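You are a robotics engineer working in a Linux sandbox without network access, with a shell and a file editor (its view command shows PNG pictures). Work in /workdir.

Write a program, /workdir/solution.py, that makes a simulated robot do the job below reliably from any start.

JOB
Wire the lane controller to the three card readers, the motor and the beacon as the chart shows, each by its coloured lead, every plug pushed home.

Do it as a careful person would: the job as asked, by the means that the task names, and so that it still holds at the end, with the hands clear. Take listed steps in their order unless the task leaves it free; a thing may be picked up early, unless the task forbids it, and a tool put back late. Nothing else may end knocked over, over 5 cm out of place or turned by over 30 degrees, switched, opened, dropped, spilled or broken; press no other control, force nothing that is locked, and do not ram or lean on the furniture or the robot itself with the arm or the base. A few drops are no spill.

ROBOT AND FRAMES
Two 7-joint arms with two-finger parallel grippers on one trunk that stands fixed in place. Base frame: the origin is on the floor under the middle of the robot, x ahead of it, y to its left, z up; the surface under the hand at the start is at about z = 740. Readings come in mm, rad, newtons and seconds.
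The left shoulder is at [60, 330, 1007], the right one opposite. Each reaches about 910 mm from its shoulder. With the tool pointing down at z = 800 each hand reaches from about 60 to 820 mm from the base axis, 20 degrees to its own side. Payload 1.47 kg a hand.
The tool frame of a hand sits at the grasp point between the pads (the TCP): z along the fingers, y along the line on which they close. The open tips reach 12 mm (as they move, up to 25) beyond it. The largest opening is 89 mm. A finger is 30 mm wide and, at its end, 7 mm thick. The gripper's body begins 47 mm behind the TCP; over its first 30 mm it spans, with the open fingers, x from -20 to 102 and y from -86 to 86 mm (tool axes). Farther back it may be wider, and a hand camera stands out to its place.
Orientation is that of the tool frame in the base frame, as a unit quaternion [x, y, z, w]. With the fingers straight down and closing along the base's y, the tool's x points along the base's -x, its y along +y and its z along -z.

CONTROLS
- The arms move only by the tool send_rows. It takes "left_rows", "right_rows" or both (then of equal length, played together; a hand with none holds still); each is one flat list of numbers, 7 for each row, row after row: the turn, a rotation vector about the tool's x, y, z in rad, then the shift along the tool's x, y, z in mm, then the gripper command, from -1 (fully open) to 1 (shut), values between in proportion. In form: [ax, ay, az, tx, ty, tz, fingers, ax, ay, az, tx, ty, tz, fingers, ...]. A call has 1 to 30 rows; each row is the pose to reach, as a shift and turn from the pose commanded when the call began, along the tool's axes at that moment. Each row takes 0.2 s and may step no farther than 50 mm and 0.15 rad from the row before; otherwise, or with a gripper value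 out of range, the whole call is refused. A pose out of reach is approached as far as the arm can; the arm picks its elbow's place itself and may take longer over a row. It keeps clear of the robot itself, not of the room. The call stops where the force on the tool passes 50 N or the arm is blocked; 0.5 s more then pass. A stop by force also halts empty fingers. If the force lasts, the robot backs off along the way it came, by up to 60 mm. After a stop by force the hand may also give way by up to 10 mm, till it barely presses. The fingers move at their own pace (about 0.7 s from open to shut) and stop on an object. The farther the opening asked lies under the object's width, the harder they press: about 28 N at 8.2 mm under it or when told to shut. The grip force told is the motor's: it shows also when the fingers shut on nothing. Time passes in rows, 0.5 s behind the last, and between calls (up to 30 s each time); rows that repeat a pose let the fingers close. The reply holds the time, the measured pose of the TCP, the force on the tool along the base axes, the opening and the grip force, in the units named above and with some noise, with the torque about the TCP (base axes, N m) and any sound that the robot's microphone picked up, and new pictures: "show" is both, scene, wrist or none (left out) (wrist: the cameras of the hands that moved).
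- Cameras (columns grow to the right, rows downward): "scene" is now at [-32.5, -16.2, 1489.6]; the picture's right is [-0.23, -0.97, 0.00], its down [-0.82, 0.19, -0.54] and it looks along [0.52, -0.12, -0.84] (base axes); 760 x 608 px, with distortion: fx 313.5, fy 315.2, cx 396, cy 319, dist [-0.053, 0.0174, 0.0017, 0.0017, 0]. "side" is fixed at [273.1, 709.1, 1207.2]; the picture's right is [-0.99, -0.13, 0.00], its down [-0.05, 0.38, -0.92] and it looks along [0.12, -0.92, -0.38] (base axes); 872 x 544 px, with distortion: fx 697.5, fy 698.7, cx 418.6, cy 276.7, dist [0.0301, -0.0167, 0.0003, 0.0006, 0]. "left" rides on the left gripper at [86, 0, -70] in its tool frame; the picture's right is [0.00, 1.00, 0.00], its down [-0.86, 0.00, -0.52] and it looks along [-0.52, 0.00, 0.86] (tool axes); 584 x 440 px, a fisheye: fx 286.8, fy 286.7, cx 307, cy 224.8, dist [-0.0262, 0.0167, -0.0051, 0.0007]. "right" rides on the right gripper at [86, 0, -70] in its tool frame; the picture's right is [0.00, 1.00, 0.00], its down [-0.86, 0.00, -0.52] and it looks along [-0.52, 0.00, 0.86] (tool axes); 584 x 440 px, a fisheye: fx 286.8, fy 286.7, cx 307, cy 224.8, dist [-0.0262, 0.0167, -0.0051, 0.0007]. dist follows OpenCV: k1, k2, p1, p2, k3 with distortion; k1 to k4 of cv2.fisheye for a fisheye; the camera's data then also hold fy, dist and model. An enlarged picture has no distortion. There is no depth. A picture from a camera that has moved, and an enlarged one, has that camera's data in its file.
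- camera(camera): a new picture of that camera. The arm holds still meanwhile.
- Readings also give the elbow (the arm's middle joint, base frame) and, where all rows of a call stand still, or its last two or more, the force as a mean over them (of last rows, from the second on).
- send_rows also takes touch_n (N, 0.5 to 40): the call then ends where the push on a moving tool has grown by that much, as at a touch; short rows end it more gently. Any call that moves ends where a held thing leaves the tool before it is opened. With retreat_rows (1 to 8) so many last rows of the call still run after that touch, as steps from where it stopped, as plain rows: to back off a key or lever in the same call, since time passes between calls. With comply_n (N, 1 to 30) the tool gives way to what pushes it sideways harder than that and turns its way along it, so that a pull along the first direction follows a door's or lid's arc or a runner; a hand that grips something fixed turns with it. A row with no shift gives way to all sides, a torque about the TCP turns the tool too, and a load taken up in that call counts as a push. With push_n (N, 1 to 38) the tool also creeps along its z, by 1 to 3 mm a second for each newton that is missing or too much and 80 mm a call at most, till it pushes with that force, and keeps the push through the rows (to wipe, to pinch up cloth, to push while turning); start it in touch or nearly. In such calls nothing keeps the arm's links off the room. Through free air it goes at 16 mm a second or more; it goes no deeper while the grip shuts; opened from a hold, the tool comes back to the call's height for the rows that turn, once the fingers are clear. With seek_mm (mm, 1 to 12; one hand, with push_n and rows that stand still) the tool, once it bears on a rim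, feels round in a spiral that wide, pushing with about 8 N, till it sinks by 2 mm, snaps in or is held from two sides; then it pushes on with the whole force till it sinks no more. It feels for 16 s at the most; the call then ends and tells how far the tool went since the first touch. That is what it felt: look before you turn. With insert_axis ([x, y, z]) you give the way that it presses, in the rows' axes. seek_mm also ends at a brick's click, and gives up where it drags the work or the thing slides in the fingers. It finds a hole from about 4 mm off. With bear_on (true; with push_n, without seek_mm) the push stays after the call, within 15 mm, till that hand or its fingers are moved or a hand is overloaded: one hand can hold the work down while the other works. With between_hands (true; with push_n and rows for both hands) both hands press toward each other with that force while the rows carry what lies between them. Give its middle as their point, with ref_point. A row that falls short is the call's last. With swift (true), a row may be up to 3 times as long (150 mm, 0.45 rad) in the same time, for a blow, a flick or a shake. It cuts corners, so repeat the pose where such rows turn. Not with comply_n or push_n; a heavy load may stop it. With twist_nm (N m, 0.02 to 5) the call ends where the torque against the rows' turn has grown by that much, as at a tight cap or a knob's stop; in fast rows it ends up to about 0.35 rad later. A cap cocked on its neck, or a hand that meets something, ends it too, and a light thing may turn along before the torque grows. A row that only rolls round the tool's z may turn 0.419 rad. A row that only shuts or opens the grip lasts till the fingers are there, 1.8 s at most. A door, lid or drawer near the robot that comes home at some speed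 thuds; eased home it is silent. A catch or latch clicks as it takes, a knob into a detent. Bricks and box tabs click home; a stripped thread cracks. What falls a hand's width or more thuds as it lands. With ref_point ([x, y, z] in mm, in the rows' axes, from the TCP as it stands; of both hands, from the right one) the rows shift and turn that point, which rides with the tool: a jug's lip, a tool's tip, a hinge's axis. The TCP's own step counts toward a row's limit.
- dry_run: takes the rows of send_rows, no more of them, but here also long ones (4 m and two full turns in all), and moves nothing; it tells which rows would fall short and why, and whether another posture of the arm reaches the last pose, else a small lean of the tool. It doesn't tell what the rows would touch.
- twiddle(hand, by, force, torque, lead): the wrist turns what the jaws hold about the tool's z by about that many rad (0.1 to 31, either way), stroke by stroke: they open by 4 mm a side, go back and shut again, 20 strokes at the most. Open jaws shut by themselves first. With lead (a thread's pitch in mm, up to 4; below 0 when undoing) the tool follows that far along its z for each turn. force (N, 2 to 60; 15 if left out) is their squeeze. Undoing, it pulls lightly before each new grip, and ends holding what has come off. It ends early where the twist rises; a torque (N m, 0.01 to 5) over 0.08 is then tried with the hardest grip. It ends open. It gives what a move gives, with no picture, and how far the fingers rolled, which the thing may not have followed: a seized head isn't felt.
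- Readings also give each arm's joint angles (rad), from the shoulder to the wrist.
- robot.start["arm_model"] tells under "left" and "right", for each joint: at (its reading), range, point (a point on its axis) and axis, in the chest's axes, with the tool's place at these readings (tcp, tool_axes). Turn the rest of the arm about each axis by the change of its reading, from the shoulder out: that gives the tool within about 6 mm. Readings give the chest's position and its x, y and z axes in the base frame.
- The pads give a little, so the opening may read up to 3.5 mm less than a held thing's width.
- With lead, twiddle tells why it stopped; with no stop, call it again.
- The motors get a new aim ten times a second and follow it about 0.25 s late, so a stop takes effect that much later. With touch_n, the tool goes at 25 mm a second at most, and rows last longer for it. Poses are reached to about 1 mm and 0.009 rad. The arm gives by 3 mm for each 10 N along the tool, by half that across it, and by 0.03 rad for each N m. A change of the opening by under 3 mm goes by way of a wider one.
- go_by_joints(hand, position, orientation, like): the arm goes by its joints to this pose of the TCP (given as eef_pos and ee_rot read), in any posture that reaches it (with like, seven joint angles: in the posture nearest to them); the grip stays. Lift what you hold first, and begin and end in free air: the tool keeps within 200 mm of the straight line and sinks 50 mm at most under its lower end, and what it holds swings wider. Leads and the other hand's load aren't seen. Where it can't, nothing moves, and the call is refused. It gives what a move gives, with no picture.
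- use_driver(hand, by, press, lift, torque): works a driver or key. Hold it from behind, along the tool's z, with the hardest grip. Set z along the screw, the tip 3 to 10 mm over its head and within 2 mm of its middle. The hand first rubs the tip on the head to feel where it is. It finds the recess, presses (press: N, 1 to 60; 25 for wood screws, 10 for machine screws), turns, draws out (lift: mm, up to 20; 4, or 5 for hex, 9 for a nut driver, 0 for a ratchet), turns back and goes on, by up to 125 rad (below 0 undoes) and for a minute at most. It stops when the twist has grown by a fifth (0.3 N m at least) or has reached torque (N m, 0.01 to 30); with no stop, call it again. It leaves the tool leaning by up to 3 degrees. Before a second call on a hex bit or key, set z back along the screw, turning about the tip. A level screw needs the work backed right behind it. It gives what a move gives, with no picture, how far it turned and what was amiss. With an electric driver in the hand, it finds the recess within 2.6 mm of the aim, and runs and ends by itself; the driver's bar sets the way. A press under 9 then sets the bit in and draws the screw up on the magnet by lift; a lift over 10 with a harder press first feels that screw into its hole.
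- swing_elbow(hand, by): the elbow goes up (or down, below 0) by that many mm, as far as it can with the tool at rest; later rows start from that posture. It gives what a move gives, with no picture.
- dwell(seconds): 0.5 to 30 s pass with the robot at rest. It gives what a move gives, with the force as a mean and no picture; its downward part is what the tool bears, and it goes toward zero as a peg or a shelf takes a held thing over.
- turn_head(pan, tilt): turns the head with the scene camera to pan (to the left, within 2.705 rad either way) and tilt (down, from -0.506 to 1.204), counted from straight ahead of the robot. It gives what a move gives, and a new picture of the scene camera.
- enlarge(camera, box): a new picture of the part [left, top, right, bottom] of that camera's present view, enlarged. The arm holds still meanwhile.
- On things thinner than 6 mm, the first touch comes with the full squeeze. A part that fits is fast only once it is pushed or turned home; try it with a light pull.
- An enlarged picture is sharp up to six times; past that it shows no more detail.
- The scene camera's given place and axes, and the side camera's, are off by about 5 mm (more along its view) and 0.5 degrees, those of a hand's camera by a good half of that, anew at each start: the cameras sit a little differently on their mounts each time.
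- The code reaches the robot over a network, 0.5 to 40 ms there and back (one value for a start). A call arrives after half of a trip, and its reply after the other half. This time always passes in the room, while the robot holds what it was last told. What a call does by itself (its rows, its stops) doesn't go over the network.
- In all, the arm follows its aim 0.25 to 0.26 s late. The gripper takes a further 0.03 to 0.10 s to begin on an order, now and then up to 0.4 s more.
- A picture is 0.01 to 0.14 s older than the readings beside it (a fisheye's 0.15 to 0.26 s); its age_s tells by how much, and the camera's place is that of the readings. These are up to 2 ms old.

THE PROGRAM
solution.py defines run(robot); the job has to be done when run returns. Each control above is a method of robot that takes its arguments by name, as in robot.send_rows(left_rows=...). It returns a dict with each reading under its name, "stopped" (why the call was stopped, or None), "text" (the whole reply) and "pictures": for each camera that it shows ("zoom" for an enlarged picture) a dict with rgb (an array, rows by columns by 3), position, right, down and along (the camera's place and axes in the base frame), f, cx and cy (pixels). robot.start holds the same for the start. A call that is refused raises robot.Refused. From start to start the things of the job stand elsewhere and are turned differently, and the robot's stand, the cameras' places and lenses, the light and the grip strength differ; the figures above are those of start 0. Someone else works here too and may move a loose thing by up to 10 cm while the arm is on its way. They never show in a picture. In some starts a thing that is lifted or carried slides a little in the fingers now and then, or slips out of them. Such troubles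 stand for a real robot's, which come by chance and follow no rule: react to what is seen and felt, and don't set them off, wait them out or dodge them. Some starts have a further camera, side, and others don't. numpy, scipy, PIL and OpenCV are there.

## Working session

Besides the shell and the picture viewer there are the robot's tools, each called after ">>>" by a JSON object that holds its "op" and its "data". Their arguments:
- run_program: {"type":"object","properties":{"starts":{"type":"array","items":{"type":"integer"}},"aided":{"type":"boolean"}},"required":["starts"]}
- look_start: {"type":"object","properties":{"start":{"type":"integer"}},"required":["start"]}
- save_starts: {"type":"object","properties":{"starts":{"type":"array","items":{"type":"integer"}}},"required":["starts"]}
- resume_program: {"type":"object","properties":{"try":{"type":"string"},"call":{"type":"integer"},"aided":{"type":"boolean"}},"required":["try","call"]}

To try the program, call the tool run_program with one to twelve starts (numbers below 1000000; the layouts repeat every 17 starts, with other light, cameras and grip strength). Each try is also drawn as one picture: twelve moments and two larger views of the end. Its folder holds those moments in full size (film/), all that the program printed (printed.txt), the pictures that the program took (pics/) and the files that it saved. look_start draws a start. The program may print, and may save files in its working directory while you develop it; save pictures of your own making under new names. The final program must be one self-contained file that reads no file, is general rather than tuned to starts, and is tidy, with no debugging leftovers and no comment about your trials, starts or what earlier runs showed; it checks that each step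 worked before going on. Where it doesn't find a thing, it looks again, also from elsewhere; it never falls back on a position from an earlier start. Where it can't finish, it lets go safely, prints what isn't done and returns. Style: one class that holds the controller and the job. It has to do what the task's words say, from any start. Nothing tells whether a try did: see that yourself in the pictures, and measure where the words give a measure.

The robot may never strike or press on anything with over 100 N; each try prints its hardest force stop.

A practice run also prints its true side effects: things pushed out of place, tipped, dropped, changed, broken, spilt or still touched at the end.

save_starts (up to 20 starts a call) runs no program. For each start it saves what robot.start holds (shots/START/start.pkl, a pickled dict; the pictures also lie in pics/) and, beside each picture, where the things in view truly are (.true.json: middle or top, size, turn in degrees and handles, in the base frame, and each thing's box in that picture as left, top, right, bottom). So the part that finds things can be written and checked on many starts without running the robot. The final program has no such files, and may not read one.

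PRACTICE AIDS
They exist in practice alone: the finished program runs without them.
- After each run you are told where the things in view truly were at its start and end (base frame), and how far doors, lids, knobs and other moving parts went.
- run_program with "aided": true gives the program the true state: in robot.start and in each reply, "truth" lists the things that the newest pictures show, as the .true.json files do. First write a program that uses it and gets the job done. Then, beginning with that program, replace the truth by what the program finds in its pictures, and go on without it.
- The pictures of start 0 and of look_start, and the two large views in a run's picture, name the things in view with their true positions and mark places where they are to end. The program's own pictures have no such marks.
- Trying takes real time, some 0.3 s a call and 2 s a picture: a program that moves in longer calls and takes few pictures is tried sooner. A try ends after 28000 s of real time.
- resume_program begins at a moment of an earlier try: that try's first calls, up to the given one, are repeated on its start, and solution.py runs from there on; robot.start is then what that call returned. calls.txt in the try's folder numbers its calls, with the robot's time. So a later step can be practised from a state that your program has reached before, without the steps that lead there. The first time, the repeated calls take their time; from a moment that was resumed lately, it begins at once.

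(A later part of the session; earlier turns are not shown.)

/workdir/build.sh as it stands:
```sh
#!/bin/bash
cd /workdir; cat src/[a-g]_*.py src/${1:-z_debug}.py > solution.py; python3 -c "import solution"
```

```bash
cd /workdir && cat src/g_job.py src/z_final.py src/z_debug.py
```

```text
    # ---- Taking stock

    def in_sockets(self):
        """Looks which of the plugs that were pushed in are home. Gives those that are in, home or not."""
        plugs = []
        for colour, sockets in self.wiring.items():
            for socket in filter(lambda socket: socket.pushed, sockets):
                view = self.overview[int(self.side(socket.place) < 0)]
                plug = self.fit_plug([view], colour, self.seat(socket, 3), LYING, (1.5, 0.9))
                out = -self.depth(plug.pose[:3]) - PLUGS[socket.kind].body[0]
                socket.pushed = plug.fit > 0.4 and out < PLUGS[socket.kind].pin[0]
                socket.wired = socket.pushed and out < 2
                plug.pose, plug.socket = self.seat(socket, out), socket
                plugs += [plug] * int(socket.pushed)
        return plugs

    def add_loose(self, plugs, views, sides):
        """Adds to some plugs the clearest ones that views of the table show, up to two of each colour."""
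        for colour in self.wiring:
            found = []
            for view, side in zip(views, sides):
                middle = self.around([*self.row_middle[:2], TABLE + 7], [-200], [side], [0])[0]
                if sum(plug.colour == colour for plug in plugs) < 2:
                    found += [(plug, view) for plug in
                              self.find_plugs(view, colour, sheet(middle, *self.row_axes[:2], 460, 700, 1.0))]
            for plug, view in sorted(found, key=lambda sighting: -sighting[0].fit):
                mates = [other for other in plugs if other.colour == colour]
                if len(mates) < 2 and all(apart(plug.pose, mate.pose) > 11 for mate in mates):
                    plug.crowding = self.crowding(view, plug)
                    plugs.append(plug)

    def look_from_above(self, hand, side):
        """A view of one side of the table from a hand."""
        middle = self.around([*self.row_middle[:2], TABLE], [-200], [side], [0])[0]
        self.opening[hand] = FULL_OPENING
        self.approach(hand, np.array([*self.around(middle, [-90], [0], [270])[0], self.row_yaw, 0.5, 0]))
        view = self.look(hand, self.around(middle, [-200, 200], [-330, 330], [0]))
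        self.park(hand)
        return view

    def survey(self):
        """Finds all plugs with the scene camera; looks for missing ones with the hands, and along their leads."""
        for hand in HANDS:
            self.park(hand)
        middle, sides = [*self.row_middle[:2], TABLE], (230, -230)
        self.overview = [self.look("scene", self.around(middle, [-370, 50], [side - 290, side + 290], [0])) for side in sides]
        plugs = self.in_sockets()
        self.add_loose(plugs, self.overview, sides)
        for hand in HANDS:
            if len(plugs) < SOCKET_COUNT:
                with suppress(Trouble):
                    self.add_loose(plugs, [self.look_from_above(hand, SIDE[hand] * 280)], [SIDE[hand] * 280])
        return plugs + [self.far_end(plug) for plug in plugs if sum(other.colour == plug.colour for other in plugs) == 1]

    # ---- Planning

    def setbacks_at(self, place):
        """How many steps have failed at a place since the last plug went home."""
        return sum(apart(step.place, place) < 12 for step in self.setbacks)

    def grips(self, plug):
        """Yields each socket, hand and lean with which a plug can be wired from where it is."""
        sockets = [plug.socket] if plug.socket else [socket for socket in self.wiring[plug.colour] if not socket.pushed]
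        for socket, hand, lean in product(sockets, HANDS, (0.26, 0.42)):
            hold = self.hold_for(lean)
            if self.reaches(hand, self.hand_at(self.seat(socket), hold)) and self.can_take(hand, self.hand_at(plug.pose, hold)):
                yield socket, hand, lean

    def plan_wiring(self, plug, mate):
        """The handiest way to wire a plug; if its mate is loose too, so that their lead isn't crossed."""
        def cost(grip):
            socket, hand, lean = grip
            left_socket = self.side(socket.place) == max(self.side(other.place) for other in self.wiring[plug.colour])
            left_plug = (plug.pose[:3] - mate.pose[:3]) @ plug_axes(plug.pose)[:, 1] > 0
            failures = sum((step.hand == hand) + (step.socket is socket) for step in self.setbacks
                           if apart(step.place, plug.pose) < 12)
            return (150 * (left_socket != left_plug) + 300 * lean - 0.05 * SIDE[hand] * socket.place[1] + 50 * failures)

        socket, hand, lean = min(self.grips(plug), key=cost)
        return Record(action=self.wire, plug=plug, place=plug.pose, hand=hand, socket=socket, lean=lean)

    def pinches(self, plug):
        """Yields the ways to pinch a plug's lead where it lies free: near the plug and in line with it first."""
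        course = self.trace(plug, 300)
        shown = self.sample(self.overview, plug.colour, course[None, :, :3])[0][0] > 0.5
        spots = [(TRACE_STEP * index, course[index]) for index in np.flatnonzero(shown) if index > 3]
        styles = [(0.26, 0), (0.55, 0), (0.35, 0.4), (0.35, -0.4), (0.55, 0.75), (0.55, -0.75)]
        options = [Record(cost=length + 150 * self.setbacks_at(spot) + 60 * (lean + abs(skew)), length=length,
                          place=spot, yaw=spot[3] + about, lean=lean, skew=skew)
                   for (length, spot), (lean, skew), about in product(spots, styles, (np.pi, 0))]
        for option in sorted(options, key=lambda option: option.cost):
            grip = self.pinch_at(option.place[:3], option.yaw + option.skew, option.lean)
            if self.clears_boxes(grip) and self.pinch_crowding(self.overview, plug.colour, option.place, grip[3]) < 5:
                hands = [hand for hand in HANDS if self.reaches(hand, grip) and abs(grip[1] - SIDE[hand] * 300) < 520]
                yield from (Record(**vars(option), grip=grip, hand=hand) for hand in hands)

    def free_places(self, colour):
        """Places on the table before the sockets, and for each a cost for the leads and the boxes near it."""
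        span = self.side(self.sockets[0].place) + 100
        points, _, _ = footprint([*self.row_middle[:2], TABLE + 7], self.row_yaw, np.arange(-310, -20, 2.0),
                                 np.arange(-span, span, 2.0))
        clutter = cv2.GaussianBlur(self.sample(self.overview, colour, points)[1], (0, 0), 11)
        places, clutter = points[30:-30:7, 30:-30:7].reshape(-1, 3), clutter[30:-30:7, 30:-30:7].ravel()
        return places, 7000 * clutter + 2 * np.maximum(self.depth(places) + 115, 0)

    def plan_landing(self, plug, mate, pinch, places, costs):
        """Where best to set a pinched lead down. Near the pinch it is stiff; a plug farther off only trails."""
        turns = np.linspace(-1.8, 1.8, 19)
        behind = Rotation.from_rotvec(np.outer(turns, UP)).apply((pinch.place[:3] - plug.pose[:3]) * [1, 1, 0])
        ways = (places - plug.pose[:3]) * [1, 1, 0]
        lengths = np.linalg.norm(ways, axis=1, keepdims=True)
        astray = np.sqrt(np.maximum(lengths ** 2 - np.maximum(ways @ unit(behind).T, 0) ** 2, 0))
        costs = (costs[:, None] + 0.5 * lengths + 120 * np.abs(turns) + 1000 * (lengths < 45)
                 + astray * (0.3 + (pinch.length / 80) ** 2 + min(plug.crowding / 40, 1.5)))
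        rolls = (-1) ** len(self.standing) * np.array([0.95, -0.95]) if plug.standing else [0]
        for index, roll in product(np.argsort(costs, axis=None)[:150], rolls):
            place, turn = np.unravel_index(index, costs.shape)
            spot = places[place] + behind[turn]
            if self.depth(spot) < -290 or mate.socket and apart(spot, mate.pose) + pinch.length > LEAD_REACH - 40:
                continue
            landing = self.unwound(pinch.hand, self.pinch_at(spot, pinch.yaw + turns[turn], pinch.lean, roll))
            way = np.linspace(self.unwound(pinch.hand, pinch.grip), landing, 6)
            laid = Record(colour=plug.colour, socket=None, pose=np.array([*places[place], plug.pose[3] + turns[turn], 0, 0]))
            if (abs(way[-1, 3] - way[0, 3]) < 2.6 and self.can_take(pinch.hand, landing) and any(self.grips(laid))
                    and all(self.clears_boxes(raised(pose, 22)) for pose in way)):
                return Record(action=self.tow, plug=plug, place=pinch.place, hand=pinch.hand, socket=None,
                              grip=pinch.grip, landing=landing, cost=pinch.cost + costs[place, turn])
        return None

    def plan_tow(self, plug, mate):
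        """The handiest way to tow a plug to where it can be taken; it is rolled over if it stands on its side."""
        places, costs = self.free_places(plug.colour)
        tows = (self.plan_landing(plug, mate, pinch, places, costs) for pinch in islice(self.pinches(plug), 60))
        return min(islice(filter(None, tows), 8), key=lambda tow: tow.cost, default=None)

    def next_step(self, plugs):
        """Frees the plugs that lie out of the hands' reach, then works outward from the boxes, lead by lead."""
        tasks = []
        for plug, mate in permutations(plugs, 2):
            if plug.colour != mate.colour or plug.socket and plug.socket.wired:
                continue
            plug.standing = any(apart(plug.pose, pose) < 12 for pose in self.standing)
            rank = -self.depth(plug.pose[:3]) - 300 * bool(mate.socket)
            tows_failed = sum(step.socket is None and step.plug.colour == plug.colour for step in self.setbacks)
            in_reach = any(self.grips(plug))
            if in_reach and not plug.standing:
                tasks.append((rank + min(plug.crowding, 80) + 150 * self.setbacks_at(plug.pose), self.plan_wiring, plug, mate))
            tasks.append((rank + (110 if in_reach else -400) + 110 * tows_failed, self.plan_tow, plug, mate))
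        steps = (plan(plug, mate) for _, plan, plug, mate in sorted(tasks, key=lambda task: task[0]))
        return next(filter(None, steps), None)

    # ---- The job

    def prepare(self):
        """Finds and measures the sockets and reads the chart."""
        for hand in HANDS:
            self.park(hand)
        self.turn_head(np.array([620, -60, TABLE + 30]))
        self.find_sockets()
        self.turn_head(self.row_middle - 100 * self.row_axes[0])
        self.measure_sockets()
        self.wiring = self.read_chart()

    def attempt(self, step):
        """Does a step, and leaves its hand empty and clear whether it works or not."""
        try:
            step.action(step)
        except (Trouble, self.robot.Refused) as trouble:
            print(f"Setback: {trouble}.")
            self.setbacks.append(step)
            if self.held and self.reading[f"{step.hand}_width"] > 8:
                self.put_back()
        finally:
            self.let_go(step.hand)

    def work(self):
        """Does the job, and tells what is left of it."""
        try:
            self.prepare()
            plugs = self.survey()
            for _ in range(MOST_STEPS):
                step = self.next_step(plugs)
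                if step is None:
                    break
                self.attempt(step)
                plugs = self.survey()
        except (Trouble, self.robot.Refused) as trouble:
            print(f"Stopped: {trouble}.")
            for hand in HANDS:
                self.park(hand)
        left = [colour for colour, sockets in self.wiring.items() if not all(socket.wired for socket in sockets)]
        if not self.wiring or left:
            print(f"Not done: these leads aren't wired: {', '.join(left or HUES)}.")
        else:
            print("Done: every plug is home.")


def run(robot):
    Wirer(robot).work()


import pickle, time
np.set_printoptions(precision=1,suppress=True,linewidth=220)
LOG=open('log.txt','w',buffering=1)
_print=print
def print(*a,**k):
    _print(*a,file=LOG)
    if str(a[0]).startswith(('Done','Not done','Stopped')): _print(*a)
def _p(x): return str(np.round(np.array(x,float)*[1,1,1,57.3,57.3,57.3][:len(x)],1))
def _pl(x): return '%s %s fit %.2f cr %s%s'%(x.colour,_p(x.pose),x.fit,x.crowding,' IN' if x.socket else '')
def _t(w): return '#%d t%.0f'%(w.n,w.reading['time'])
def _true(w,tag):
    r=w.reading
    if w.held and 'truth' in r:
        g=w.held_pose(); T=[t for t in r['truth'] if t['name']==w.held.colour+' plug']
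        if T:
            t=min(T,key=lambda t:np.linalg.norm(t['centre']-g[:3])); print('      TRUE',tag,(t['centre']-g[:3])@plug_axes(g)-[1.5*(w.held.colour not in('red','orange')),0,0],t.get('tilt'))
def _wrap(name,before=None,after=None):
    f=getattr(Wirer,name)
    def g(w,*a,**k):
        if before: before(w,*a,**k)
        r=f(w,*a,**k)
        if after: after(w,r,*a,**k)
        return r
    setattr(Wirer,name,g)
def _survey(w,plugs):
    print(_t(w),'survey wired',''.join(str(int(s.wired)) for s in w.sockets))
    for p in plugs:
        if not(p.socket and p.socket.wired): print('      .',_pl(p))
    d=dict(w.__dict__); d['robot']=None; d['overview']=[]; d['setbacks']=[Record(**{**vars(s),'action':None}) for s in w.setbacks]
    keep=[s.sightings for s in w.sockets]
    for s in w.sockets: s.sightings=[]
    d['reading']={k:v for k,v in w.reading.items() if k!='pictures'}
    d['lenses']={k:{**v,'rgb':v['rgb'][...,:0]} for k,v in w.lenses.items()}
    d['plugs']=plugs; d['zooms']=w.zoom_ids
    pickle.dump(d,open('state_%03d.pkl'%w.n,'wb'))
    w.clock=time.process_time()
def _step(w,s,plugs):
    if s is None: return
    if s.socket: print(_t(w),'WIRE',_pl(s.plug),'->',[id(x) for x in w.sockets].index(id(s.socket)),s.hand,s.lean)
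    else: print(_t(w),'TOW',_pl(s.plug),s.hand,'at',_p(s.place),'grip',_p(s.grip),'to',_p(s.landing),'cost %.0f'%s.cost,'cpu %.1f'%(time.process_time()-w.clock))
def _fit(w,r,views,colour,guess,doubt,*a):
    if doubt is HELD: print('   held',_p([*((r.pose[:3]-guess[:3])@plug_axes(guess)),*(r.pose[3:]-guess[3:])]),'fit %.2f'%r.fit); _true(w,'carried')
    if doubt is PROPPED: print('   propped fit',_pl(r))
_wrap('survey',after=_survey); _wrap('next_step',after=_step); _wrap('fit_plug',after=_fit)
_wrap('inspect',after=lambda w,r,*a:print('  ',_t(w),'inspected',_pl(r)))
_wrap('take',after=lambda w,r,h,g:print('  ',_t(w),'took',r,'miss',_p(w.pose(h)-w.unwound(h,g)),w.reading[h+'_force']))
_wrap('push',after=lambda w,r,s:print('  ',_t(w),'pushed',_p(w.held_pose()-w.seat(s))))
_wrap('look',after=lambda w,r,c,p:setattr(w,'zoom_ids',getattr(w,'zoom_ids',[])+[(w.n,c)]))
_call=Wirer.call
def call(w,control,**a):
    w.n+=1
    try: r=_call(w,control,**a)
    except Exception as e:
        print('   #%d'%w.n,control,'REFUSED',e); raise
    extra=[l for l in r['text'].split('\n') if l and not l.startswith(('left_','right_','chest','head','time'))]
    with open('moves.txt','a') as f:
        for h in HANDS:
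            if h+'_rows' in a or a.get('hand')==h:
                _print('#%d t%.1f'%(w.n,r['time']),control,h,len(a.get(h+'_rows',[]))//7,_p(w.pose(h)),r[h+'_joint angles'],'w',r[h+'_width'],r[h+'_finger_force'],'F',r[h+'_force'],extra,file=f)
    heard=[l for l in extra if l.startswith('heard') or 'out of reach' in l]
    if (r['stopped'] or heard) and not (heard==['heard: snap'] and 'seek_mm' in a): print('   !#%d'%w.n,control,(r['stopped'] or '')[:150],heard,[(r[h+'_force'],r[h+'_width']) for h in HANDS if h+'_rows' in a],[l for l in extra if 'first touch' in l])
    elif 'seek_mm' in a: print('   snap',r['stopped'][:18],[l[-18:] for l in extra if 'first touch' in l])
    return r
def _goal(w,hand,*goals,**a):
    with open('moves.txt','a') as f: _print('   goal',*(_p(g) for g in goals),file=f)
_wrap('move',before=_goal)
Wirer.call=call; Wirer.n=0
def run(robot):
    w=Wirer(robot)
    w.work()
    L=open('log.txt').read()
    _print('tows',L.count(' TOW '),'setbacks',[l[9:] for l in L.split('\n') if l.startswith('Setback')])
```

```bash
cd /workdir && sed -i 's/^Wirer.call=call; Wirer.n=0/Wirer.call=call; Wirer.n=0; Wirer.clock=0/' src/z_debug.py && ./build.sh && cat dev/t_plan.py dev/t_trace.py dev/off.py dev/sheet.py; ls runs/012_start8 runs/012_start3
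```

```text
import sys; sys.path.insert(0,'dev')
from t_trace import *
import time
def draw(w,views,plugs,step,label=''):
    im,px=top(w,views); I=lambda p:tuple(np.round(px(p)).astype(int))
    for p in plugs:
        if not p.socket: cv2.line(im,I(p.pose),I(p.pose[:3]+30*S.heading(p.pose[3])),(0,0,0),1,cv2.LINE_AA)
    if step is not None:
        cv2.circle(im,I(step.plug.pose),16,(255,0,255),1,cv2.LINE_AA)
        if step.socket is None:
            for g,c in ((step.grip,(255,0,255)),(step.landing,(0,255,255))):
                for sg in (1,-1):
                    P=g[:3]+np.array([[x,sg*y,24.5] for x,y in ((-15,12),(15,12),(15,19),(-15,19))])@S.tool_axes(g).T
                    cv2.polylines(im,[np.round(px(P)).astype(np.int32)],True,c,1,cv2.LINE_AA)
            cv2.arrowedLine(im,I(step.grip),I(step.landing),(0,255,255),1,cv2.LINE_AA)
    cv2.putText(im,label,(5,20),0,0.6,(255,0,255),1)
    return im
if __name__=='__main__':
  ims=[]
  for a in sys.argv[1:]:
    run,idx=a.split(':')
    for i,(k,w,views) in enumerate(surveys(run)):
        if str(i) not in idx.split(','): continue
        w.overview=views; w.setbacks=[]; w.standing=[]
        for s in w.sockets: s.pushed=s.wired
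        t=time.time(); plugs=w.in_sockets(); w.add_loose(plugs,views,(230,-230)); t1=time.time()
        step=w.next_step(plugs)
        if step.socket and step.plug.crowding>12: w.setbacks.append(step); step=w.next_step(plugs)
        print(run,k,len(plugs),[(p.colour,p.crowding) for p in plugs if p.crowding],'%.1f %.1f'%(t1-t,time.time()-t1),step.plug.colour,step.socket is None and (step.hand,step.grip,step.landing,step.cost))
        ims.append(draw(w,views,plugs,step,f'{run} {k}'))
  save([ims[i:i+2] for i in range(0,len(ims),2)])
import sys; sys.path.insert(0,'dev')
from off import *
import os
def surveys(run):
    """yields (w, views) for each survey in a run"""
    calls=[l.split() for l in open(f'runs/{run}/calls.txt') if l[0].isdigit()]
    pics=sorted(glob.glob(f'runs/{run}/pics/*_zoom.png'))
    en=[int(c[0]) for c in calls if c[3]=='enlarge']
    assert len(en)==len(pics),(len(en),len(pics))
    P=dict(zip(en,pics))
    for f in sorted(glob.glob(f'runs/{run}/state_*.pkl')):
        k=int(f[-7:-4]); w=st(run,k)
        yield k,w,[w.view_of('scene',pic(P[j])) for j in (k-1,k)]
def top(w,views,g=1.3):
    mid=np.array([*w.row_middle[:2],743.])-170*w.row_axes[0]
    grid=S.sheet(mid,-w.row_axes[1],-w.row_axes[0],1000,400,g)
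    a,b=[S.flatten(v,v.rgb,grid) for v in views]
    im=np.where(a.any(2,keepdims=True),a,b)
    inv=np.linalg.pinv(grid.frame[:,:2])
    return np.ascontiguousarray(im),lambda p:((np.array(p)[...,:3]-grid.frame[:,2])@inv.T)
def plugs_of(w,views):
    out=[]
    for side,v in zip((230,-230),views):
        grid=S.sheet(w.around(np.array([*w.row_middle[:2],747.]),[-190],[side],[0])[0],*w.row_axes[:2],440,700,1.0)
        for c,s in w.wiring.items():
            if not all(x.wired for x in s): out+=w.find_plugs(v,c,grid)
    return out
if __name__=='__main__':
    ims=[]
    for a in sys.argv[1:]:
        run,idx=a.split(':')
        for i,(k,w,views) in enumerate(surveys(run)):
            if str(i) not in idx.split(','): continue
            im,px=top(w,views)
            for p in plugs_of(w,views):
                t=w.trace(views,p)
                for q in px(t): cv2.circle(im,tuple(np.round(q).astype(int)),1,(255,0,255) if len(t)>50 else (0,0,0),-1)
            cv2.putText(im,f'{run} {k}',(5,20),0,0.6,(255,0,255),1); ims.append(im)
    save([ims[i:i+2] for i in range(0,len(ims),2)])
import sys,json,pickle,glob,numpy as np,cv2
sys.path.insert(0,'/workdir')
from PIL import Image
import solution as S
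np.set_printoptions(precision=2,suppress=True,linewidth=200)
def pic(png):
    p=json.load(open(png[:-4]+'.json')); p['rgb']=np.array(Image.open(png).convert('RGB')); p['position']=np.array(p['position']); return p
class Fake:
    def __init__(s,n): s.start=pickle.load(open(f'/workdir/shots/{n if n<37 else n%17}/start.pkl','rb'))
def wirer(n=0): return S.Wirer(Fake(n))
def state(run):
    w=S.Wirer.__new__(S.Wirer); w.__dict__=pickle.load(open(run+'/state.pkl','rb')); return w
def truth(n):
    T=json.load(open(f'/workdir/shots/{n%17}/pics/000_scene.true.json'))['things']
    o=[]
    for t in T:
        if 'plug' in t['name']:
            y=np.radians(t['yaw']+90); o.append((t['name'].split()[0],np.array(t['centre'])-1.5*S.heading(y),y))
    return o
def st(run,k=None):
    f=sorted(glob.glob(f'/workdir/runs/{run}/state_*.pkl'))[0] if k is None else f'/workdir/runs/{run}/state_{k:03d}.pkl'
    w=S.Wirer.__new__(S.Wirer); w.__dict__=pickle.load(open(f,'rb')); w.parts={k:S.plug_parts(k) for k in S.PLUGS}; w.run_=run; return w
def vw(w,cam,k): return w.view_of(cam,pic(f'/workdir/runs/{w.run_}/pics/{k:03d}_zoom.png'))
def overlay(w,v,kind,pose,size=420,span=34,mask=None):
    c=S.project(v,pose[:3]); r=span*v.f/((pose[:3]-v.place)@v.axes[:,2]); s=size/2/r
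    M=np.array([[s,0,size/2-s*c[0]],[0,s,size/2-s*c[1]]])
    src=v.rgb if mask is None else np.dstack([(S.colours(v.rgb)[mask]*200).astype(np.uint8)]*3)
    im=cv2.warpAffine(src,M,(size,size),flags=cv2.INTER_CUBIC)
    for part in w.parts[kind]:
        P=S.project(v,pose[:3]+part@S.plug_axes(pose).T)@M[:,:2].T+M[:,2]
        cv2.polylines(im,[cv2.convexHull((P*16).astype(np.int32))],True,(255,0,255),1,cv2.LINE_AA,4)
    return im
def save(rows): 
    W=max(sum(i.shape[1] for i in r) for r in rows)
    Image.fromarray(np.vstack([np.pad(np.hstack(r),((0,0),(0,W-sum(i.shape[1] for i in r)),(0,0))) for r in rows])).save('/workdir/v/t.png')
import sys,glob
from PIL import Image, ImageDraw
def sheet(fs,out='v/t.png',cols=4,w=500):
    rows=(len(fs)+cols-1)//cols
    W=Image.new('RGB',(cols*w,rows*w))
    for k,f in enumerate(fs):
        im=Image.open(f).convert('RGB'); s=w/max(im.size); im=im.resize((int(im.size[0]*s),int(im.size[1]*s)),Image.LANCZOS)
        ImageDraw.Draw(im).text((3,3),f.split('/')[-1],fill=(255,0,255))
        W.paste(im,((k%cols)*w,(k//cols)*w))
    W.save(out)
if __name__=='__main__':
    import os
    sheet(sys.argv[3:],cols=int(sys.argv[1]),w=int(sys.argv[2]),out=os.environ.get('OUT','v/t.png'))
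runs/012_start3:
calls.txt
film
film.png
pics
printed.txt
solution.py
state_032.pkl
state_053.pkl
state_073.pkl
state_093.pkl
state_114.pkl
state_135.pkl
state_146.pkl
state_167.pkl
state_187.pkl
state_208.pkl
state_229.pkl
state_249.pkl

runs/012_start8:
calls.txt
film
film.png
pics
printed.txt
solution.py
state_030.pkl
state_051.pkl
state_072.pkl
state_092.pkl
state_103.pkl
state_124.pkl
state_145.pkl
state_165.pkl
state_185.pkl
state_200.pkl
state_220.pkl
state_241.pkl
```

```bash
cd /workdir && rm -f v/t.png; python3 dev/t_plan.py 012_start8:0,6,7,9 012_start3:0,10 2>&1 | tail -30
```

```text
012_start8 30 10 [('yellow', 53), ('yellow', 185)] 8.2 0.0 blue False
012_start8 145 10 [('yellow', 131)] 4.7 0.9 yellow False
012_start8 165 10 [('yellow', 135)] 2.3 1.0 orange False
012_start8 200 10 [('yellow', 252)] 5.8 0.5 yellow ('right', array([461.73, 138.29, 768.63,   8.46,   0.26,   0.  ]), array([311.26, 204.86, 768.63,   2.58,   0.26,   0.  ]), np.float64(258.3183597505175))
012_start3 32 10 [('yellow', 1), ('blue', 21)] 4.0 0.0 yellow False
012_start3 229 10 [('green', 10)] 0.7 0.0 green False
```

View /workdir/v/t.png

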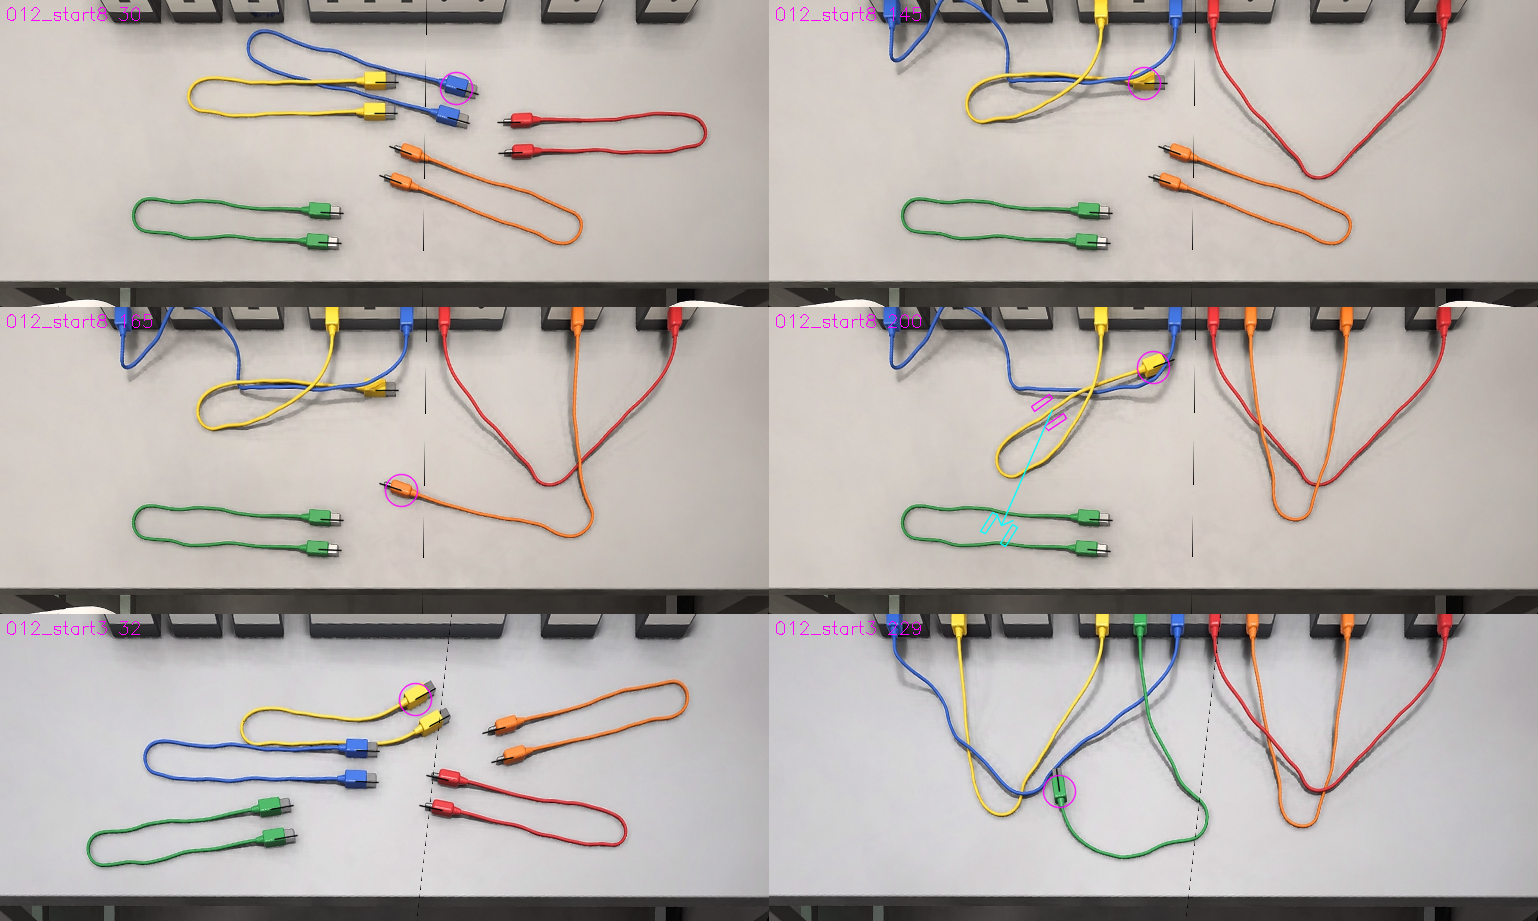

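>>> {"op": "run_program", "data": {"starts": [0,9,10,8], "aided": true}}

```text
start 0: the program ran to its end; ended at 1335 s after 644 calls; force stops 0; side effects: none; picture: runs/016_start0/film.png
truly, at the start (base frame, mm): yellow lead middle [485.0, 57.0, 743.0]; yellow plug middle [472.0, -81.0, 747.0], turned -177.0 degrees; yellow plug middle [512.0, -79.0, 747.0], turned -177.0 degrees; green lead middle [318.0, -9.0, 747.0]; green plug middle [281.0, -141.0, 747.0], turned 172.0 degrees; green plug middle [320.0, -147.0, 747.0], turned 172.0 degrees; blue lead middle [317.0, 145.0, 743.0]; blue plug middle [359.0, -6.0, 747.0], turned -157.0 degrees; blue plug middle [396.0, 10.0, 747.0], turned -157.0 degrees; red lead middle [338.0, -366.0, 743.0]; red plug middle [328.0, -229.0, 747.0], turned -4.0 degrees; red plug middle [368.0, -232.0, 747.0], turned -4.0 degrees; orange lead middle [397.0, -296.0, 743.0]; orange plug middle [420.0, -158.0, 747.0], turned -37.0 degrees; orange plug middle [452.0, -182.0, 747.0], turned -37.0 degrees
truly, at the end (base frame, mm): yellow lead middle [423.0, 68.0, 762.0]; yellow plug middle [552.0, -27.0, 780.0], turned -91.0 degrees; yellow plug middle [552.0, 150.0, 780.0], turned -90.0 degrees; green lead middle [364.0, 178.0, 745.0]; green plug middle [289.0, 70.0, 747.0], turned 152.0 degrees; green plug middle [339.0, 33.0, 747.0], turned 173.0 degrees; blue lead middle [419.0, 352.0, 750.0]; blue plug middle [400.0, 249.0, 747.0], turned -146.0 degrees; blue plug middle [552.0, 231.0, 780.0], turned -92.0 degrees; red lead middle [439.0, -308.0, 761.0]; red plug middle [551.0, -166.0, 780.0], turned -90.0 degrees; red plug middle [551.0, -450.0, 780.0], turned -90.0 degrees; orange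 lead middle [423.0, -293.0, 757.0]; orange plug middle [551.0, -212.0, 780.0], turned -90.0 degrees; orange plug middle [551.0, -330.0, 780.0], turned -90.0 degrees
Not done: these leads aren't wired: green, blue.
tows 17 setbacks ['the left hand has no room there.', 'a lead lies across or beside a blue plug.', "the blue lead doesn't lie free where it was to be pinched.", "the blue lead doesn't lie free where it was to be pinched.", 'a lead lies across or beside a blue plug.', "a yellow plug doesn't lie on the table.", "a yellow plug isn't where it was seen.", 'a lead lies across or beside a blue plug.', "the blue lead doesn't lie free where it was to be pinched.", "the blue lead doesn't lie free where it was to be pinched.", 'a lead lies across or beside a blue plug.', 'a lead lies across or beside a yellow plug.', "a yellow plug isn't where it was seen.", 'a lead lies across or beside a yellow plug.', 'a lead lies across or beside a yellow plug.', 'a lead lies across or beside a yellow plug.', 'a lead lies across or beside a yellow plug.', 'the left hand met something.', 'a lead lies across or beside a blue plug.', 'a lead lies across or beside a blue plug.', "the right hand didn't get there: it fell short.", 'a lead lies across or beside a blue plug.', 'a lead lies across or beside a blue plug.', 'a lead lies across or beside a blue plug.', "the right hand didn't get there: it fell short.", "the right hand didn't get there: it fell short."]

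start 9: the program crashed; ended at 1109 s after 531 calls; force stops 0; side effects: none; picture: runs/016_start9/film.png
truly, at the start (base frame, mm): yellow lead middle [531.0, 165.0, 743.0]; yellow plug middle [523.0, 27.0, 747.0], turned -175.0 degrees; yellow plug middle [563.0, 30.0, 747.0], turned -175.0 degrees; green lead middle [352.0, 216.0, 743.0]; green plug middle [339.0, 77.0, 747.0], turned -177.0 degrees; green plug middle [379.0, 79.0, 747.0], turned -177.0 degrees; blue lead middle [478.0, 58.0, 743.0]; blue plug middle [519.0, -47.0, 747.0], turned 153.0 degrees; blue plug middle [555.0, -65.0, 747.0], turned 153.0 degrees; red lead middle [360.0, -270.0, 743.0]; red plug middle [391.0, -136.0, 747.0], turned -21.0 degrees; red plug middle [428.0, -151.0, 747.0], turned -21.0 degrees; orange lead middle [593.0, -270.0, 743.0]; orange plug middle [551.0, -150.0, 747.0], turned 30.0 degrees; orange plug middle [586.0, -130.0, 747.0], turned 30.0 degrees
truly, at the end (base frame, mm): yellow lead middle [481.0, 149.0, 758.0]; yellow plug middle [602.0, 23.0, 780.0], turned -91.0 degrees; yellow plug middle [601.0, 201.0, 780.0], turned -94.0 degrees; green lead middle [470.0, 50.0, 759.0]; green plug middle [603.0, -24.0, 780.0], turned -90.0 degrees; green plug middle [602.0, 120.0, 780.0], turned -90.0 degrees; blue lead middle [476.0, 303.0, 743.0]; blue plug middle [481.0, 176.0, 747.0], turned 132.0 degrees; blue plug middle [499.0, 168.0, 747.0], turned 137.0 degrees; red lead middle [491.0, -261.0, 762.0]; red plug middle [601.0, -116.0, 780.0], turned -90.0 degrees; red plug middle [601.0, -400.0, 780.0], turned -90.0 degrees; orange lead middle [470.0, -212.0, 757.0]; orange plug middle [601.0, -162.0, 780.0], turned -90.0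 degrees; orange plug middle [601.0, -279.0, 780.0], turned -91.0 degrees
 in work
    plugs = self.survey()
  File "solution.py", line 1075, in g
    r=f(w,*a,**k)
  File "solution.py", line 901, in survey
    self.park(hand)
    ~~~~~~~~~^^^^^^
  File "solution.py", line 317, in park
    self.move(hand, raised(here, max(TABLE + 130 - here[2], 0)), pose, step=45, turn=0.14, rest=0)
    ~~~~~~~~~^^^^^^^^^^^^^^^^^^^^^^^^^^^^^^^^^^^^^^^^^^^^^^^^^^^^^^^^^^^^^^^^^^^^^^^^^^^^^^^^^^^^^
  File "solution.py", line 1075, in g
    r=f(w,*a,**k)
  File "solution.py", line 281, in move
    if self.call("send_rows", **self.rows(hand, part), **options)["stopped"]:
       ~~~~~~~~~^^^^^^^^^^^^^^^^^^^^^^^^^^^^^^^^^^^^^^^^^^^^^^^^^
  File "solution.py", line 1106, in call
    try: r=_call(w,control,**a)
           ~~~~~^^^^^^^^^^^^^^^
  File "solution.py", line 229, in call
    reply = getattr(self.robot, control)(**arguments)
    return self._answer()
           ~~~~~~~~~~~~^^
Refused: row 1 steps farther than a row can; nothing moved

During handling of the above exception, another exception occurred:

Traceback (most recent call last):
  File "solution.py", line 1124, in run
    w.work()
    ~~~~~~^^
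  File "solution.py", line 1047, in work
    self.park(hand)
    ~~~~~~~~~^^^^^^
  File "solution.py", line 317, in park
    self.move(hand, raised(here, max(TABLE + 130 - here[2], 0)), pose, step=45, turn=0.14, rest=0)
    ~~~~~~~~~^^^^^^^^^^^^^^^^^^^^^^^^^^^^^^^^^^^^^^^^^^^^^^^^^^^^^^^^^^^^^^^^^^^^^^^^^^^^^^^^^^^^^
  File "solution.py", line 1075, in g
    r=f(w,*a,**k)
  File "solution.py", line 281, in move
    if self.call("send_rows", **self.rows(hand, part), **options)["stopped"]:
       ~~~~~~~~~^^^^^^^^^^^^^^^^^^^^^^^^^^^^^^^^^^^^^^^^^^^^^^^^^
  File "solution.py", line 1106, in call
    try: r=_call(w,control,**a)
           ~~~~~^^^^^^^^^^^^^^^
  File "solution.py", line 229, in call
    reply = getattr(self.robot, control)(**arguments)
Refused: row 1 steps farther than a row can; nothing moved

start 10: the program crashed; ended at 1020 s after 471 calls; force stops 0; side effects: none; picture: runs/016_start10/film.png
truly, at the start (base frame, mm): yellow lead middle [650.0, 192.0, 743.0]; yellow plug middle [632.0, 54.0, 747.0], turned -179.0 degrees; yellow plug middle [672.0, 54.0, 747.0], turned -179.0 degrees; green lead middle [478.0, 383.0, 745.0]; green plug middle [427.0, 254.0, 747.0], turned 171.0 degrees; green plug middle [465.0, 245.0, 747.0], turned 164.0 degrees; blue lead middle [493.0, 339.0, 753.0]; blue plug middle [514.0, 185.0, 748.0], turned -120.0 degrees; blue plug middle [555.0, 198.0, 748.0], turned -114.0 degrees; red lead middle [372.0, -70.0, 736.0]; red plug middle [430.0, 54.0, 747.0], turned -34.0 degrees; red plug middle [463.0, 31.0, 747.0], turned -34.0 degrees; orange lead middle [642.0, -183.0, 743.0]; orange plug middle [577.0, -66.0, 747.0], turned 28.0 degrees; orange plug middle [612.0, -47.0, 747.0], turned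 28.0 degrees
truly, at the end (base frame, mm): yellow lead middle [574.0, 260.0, 756.0]; yellow plug middle [702.0, 173.0, 780.0], turned -91.0 degrees; yellow plug middle [702.0, 350.0, 780.0], turned -89.0 degrees; green lead middle [645.0, 281.0, 770.0]; green plug middle [702.0, 128.0, 780.0], turned -96.0 degrees; green plug middle [702.0, 271.0, 780.0], turned -91.0 degrees; blue lead middle [565.0, 387.0, 750.0]; blue plug middle [505.0, 212.0, 747.0], turned 164.0 degrees; blue plug middle [702.0, 430.0, 780.0], turned -90.0 degrees; red lead middle [588.0, -108.0, 762.0]; red plug middle [701.0, 34.0, 780.0], turned -90.0 degrees; red plug middle [701.0, -249.0, 781.0], turned -91.0 degrees; orange lead middle [570.0, -64.0, 757.0]; orange plug middle [701.0, -12.0, 780.0], turned -90.0 degrees; orange plug middle [701.0, -130.0, 780.0], turned -90.0 degrees
Traceback (most recent call last):
  File "solution.py", line 1124, in run
    w.work()
    ~~~~~~^^
  File "solution.py", line 1042, in work
    self.attempt(step)
    ~~~~~~~~~~~~^^^^^^
  File "solution.py", line 1024, in attempt
    step.action(step)
    ~~~~~~~~~~~^^^^^^
  File "solution.py", line 830, in wire
    self.push(step.socket)
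    ~~~~~~~~~^^^^^^^^^^^^^
  File "solution.py", line 1075, in g
    r=f(w,*a,**k)
  File "solution.py", line 812, in push
    reply = self.call("send_rows", **self.rows(hand, [self.pose(hand)] * 30), push_n=15, seek_mm=width,
  File "solution.py", line 1116, in call
    elif 'seek_mm' in a: print('   snap',r['stopped'][:18],[l[-18:] for l in extra if 'first touch' in l])
                                         ~~~~~~~~~~~~^^^^^
TypeError: 'NoneType' object is not subscriptable

start 8: the program ran to its end; ended at 1036 s after 503 calls; force stops 0; side effects: none; picture: runs/016_start8/film.png
truly, at the start (base frame, mm): yellow lead middle [468.0, 156.0, 743.0]; yellow plug middle [447.0, 19.0, 747.0], turned 179.0 degrees; yellow plug middle [487.0, 18.0, 747.0], turned -179.0 degrees; green lead middle [308.0, 228.0, 743.0]; green plug middle [279.0, 92.0, 747.0], turned 176.0 degrees; green plug middle [319.0, 89.0, 747.0], turned 176.0 degrees; blue lead middle [503.0, 68.0, 743.0]; blue plug middle [441.0, -76.0, 747.0], turned 164.0 degrees; blue plug middle [480.0, -86.0, 747.0], turned 164.0 degrees; red lead middle [421.0, -305.0, 743.0]; red plug middle [396.0, -171.0, 747.0], turned 2.0 degrees; red plug middle [436.0, -169.0, 747.0], turned 2.0 degrees; orange lead middle [330.0, -149.0, 743.0]; orange plug middle [356.0, -14.0, 747.0], turned -19.0 degrees; orange plug middle [394.0, -27.0, 747.0], turned -19.0 degrees
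truly, at the end (base frame, mm): yellow lead middle [475.0, 150.0, 754.0]; yellow plug middle [552.0, 72.0, 781.0], turned -90.0 degrees; yellow plug middle [487.0, 18.0, 747.0], turned 177.0 degrees; green lead middle [420.0, 101.0, 760.0]; green plug middle [552.0, 26.0, 780.0], turned -90.0 degrees; green plug middle [552.0, 170.0, 780.0], turned -90.0 degrees; blue lead middle [505.0, 174.0, 770.0]; blue plug middle [552.0, -19.0, 780.0], turned -91.0 degrees; blue plug middle [552.0, 330.0, 780.0], turned -90.0 degrees; red lead middle [439.0, -208.0, 760.0]; red plug middle [551.0, -66.0, 781.0], turned -90.0 degrees; red plug middle [551.0, -350.0, 780.0], turned -90.0 degrees; orange lead middle [419.0, -174.0, 760.0]; orange plug middle [551.0, -112.0, 780.0], turned -90.0 degrees; orange plug middle [551.0, -230.0, 780.0], turned -90.0 degrees
Not done: these leads aren't wired: yellow.
tows 2 setbacks ['a lead lies across or beside a yellow plug.', 'a lead lies across or beside a yellow plug.', 'a lead lies across or beside a yellow plug.', 'a lead lies across or beside a yellow plug.', 'a lead lies across or beside a yellow plug.', 'a lead lies across or beside a yellow plug.', 'a lead lies across or beside a yellow plug.', 'a lead lies across or beside a yellow plug.', 'a lead lies across or beside a yellow plug.', 'a lead lies across or beside a yellow plug.', "the green lead doesn't lie free where it was to be pinched.", "the green lead doesn't lie free where it was to be pinched.", 'a lead lies across or beside a yellow plug.', 'a lead lies across or beside a yellow plug.', 'a lead lies across or beside a yellow plug.', 'a lead lies across or beside a yellow plug.', 'a lead lies across or beside a yellow plug.', 'a lead lies across or beside a yellow plug.',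 "the right hand didn't get there: it fell short.", 'a lead lies across or beside a yellow plug.', "the right hand didn't get there: it fell short.", 'a lead lies across or beside a yellow plug.', "the right hand didn't get there: it fell short.", 'a lead lies across or beside a yellow plug.', "the right hand didn't get there: it fell short.", 'a lead lies across or beside a yellow plug.', "the right hand didn't get there: it fell short.", 'a lead lies across or beside a yellow plug.', "the right hand didn't get there: it fell short.", 'a lead lies across or beside a yellow plug.', "the right hand didn't get there: it fell short.", 'a lead lies across or beside a yellow plug.', "the right hand didn't get there: it fell short.", 'a lead lies across or beside a yellow plug.', "the right hand didn't get there: it fell short.", 'a lead lies across or beside a yellow plug.']
```

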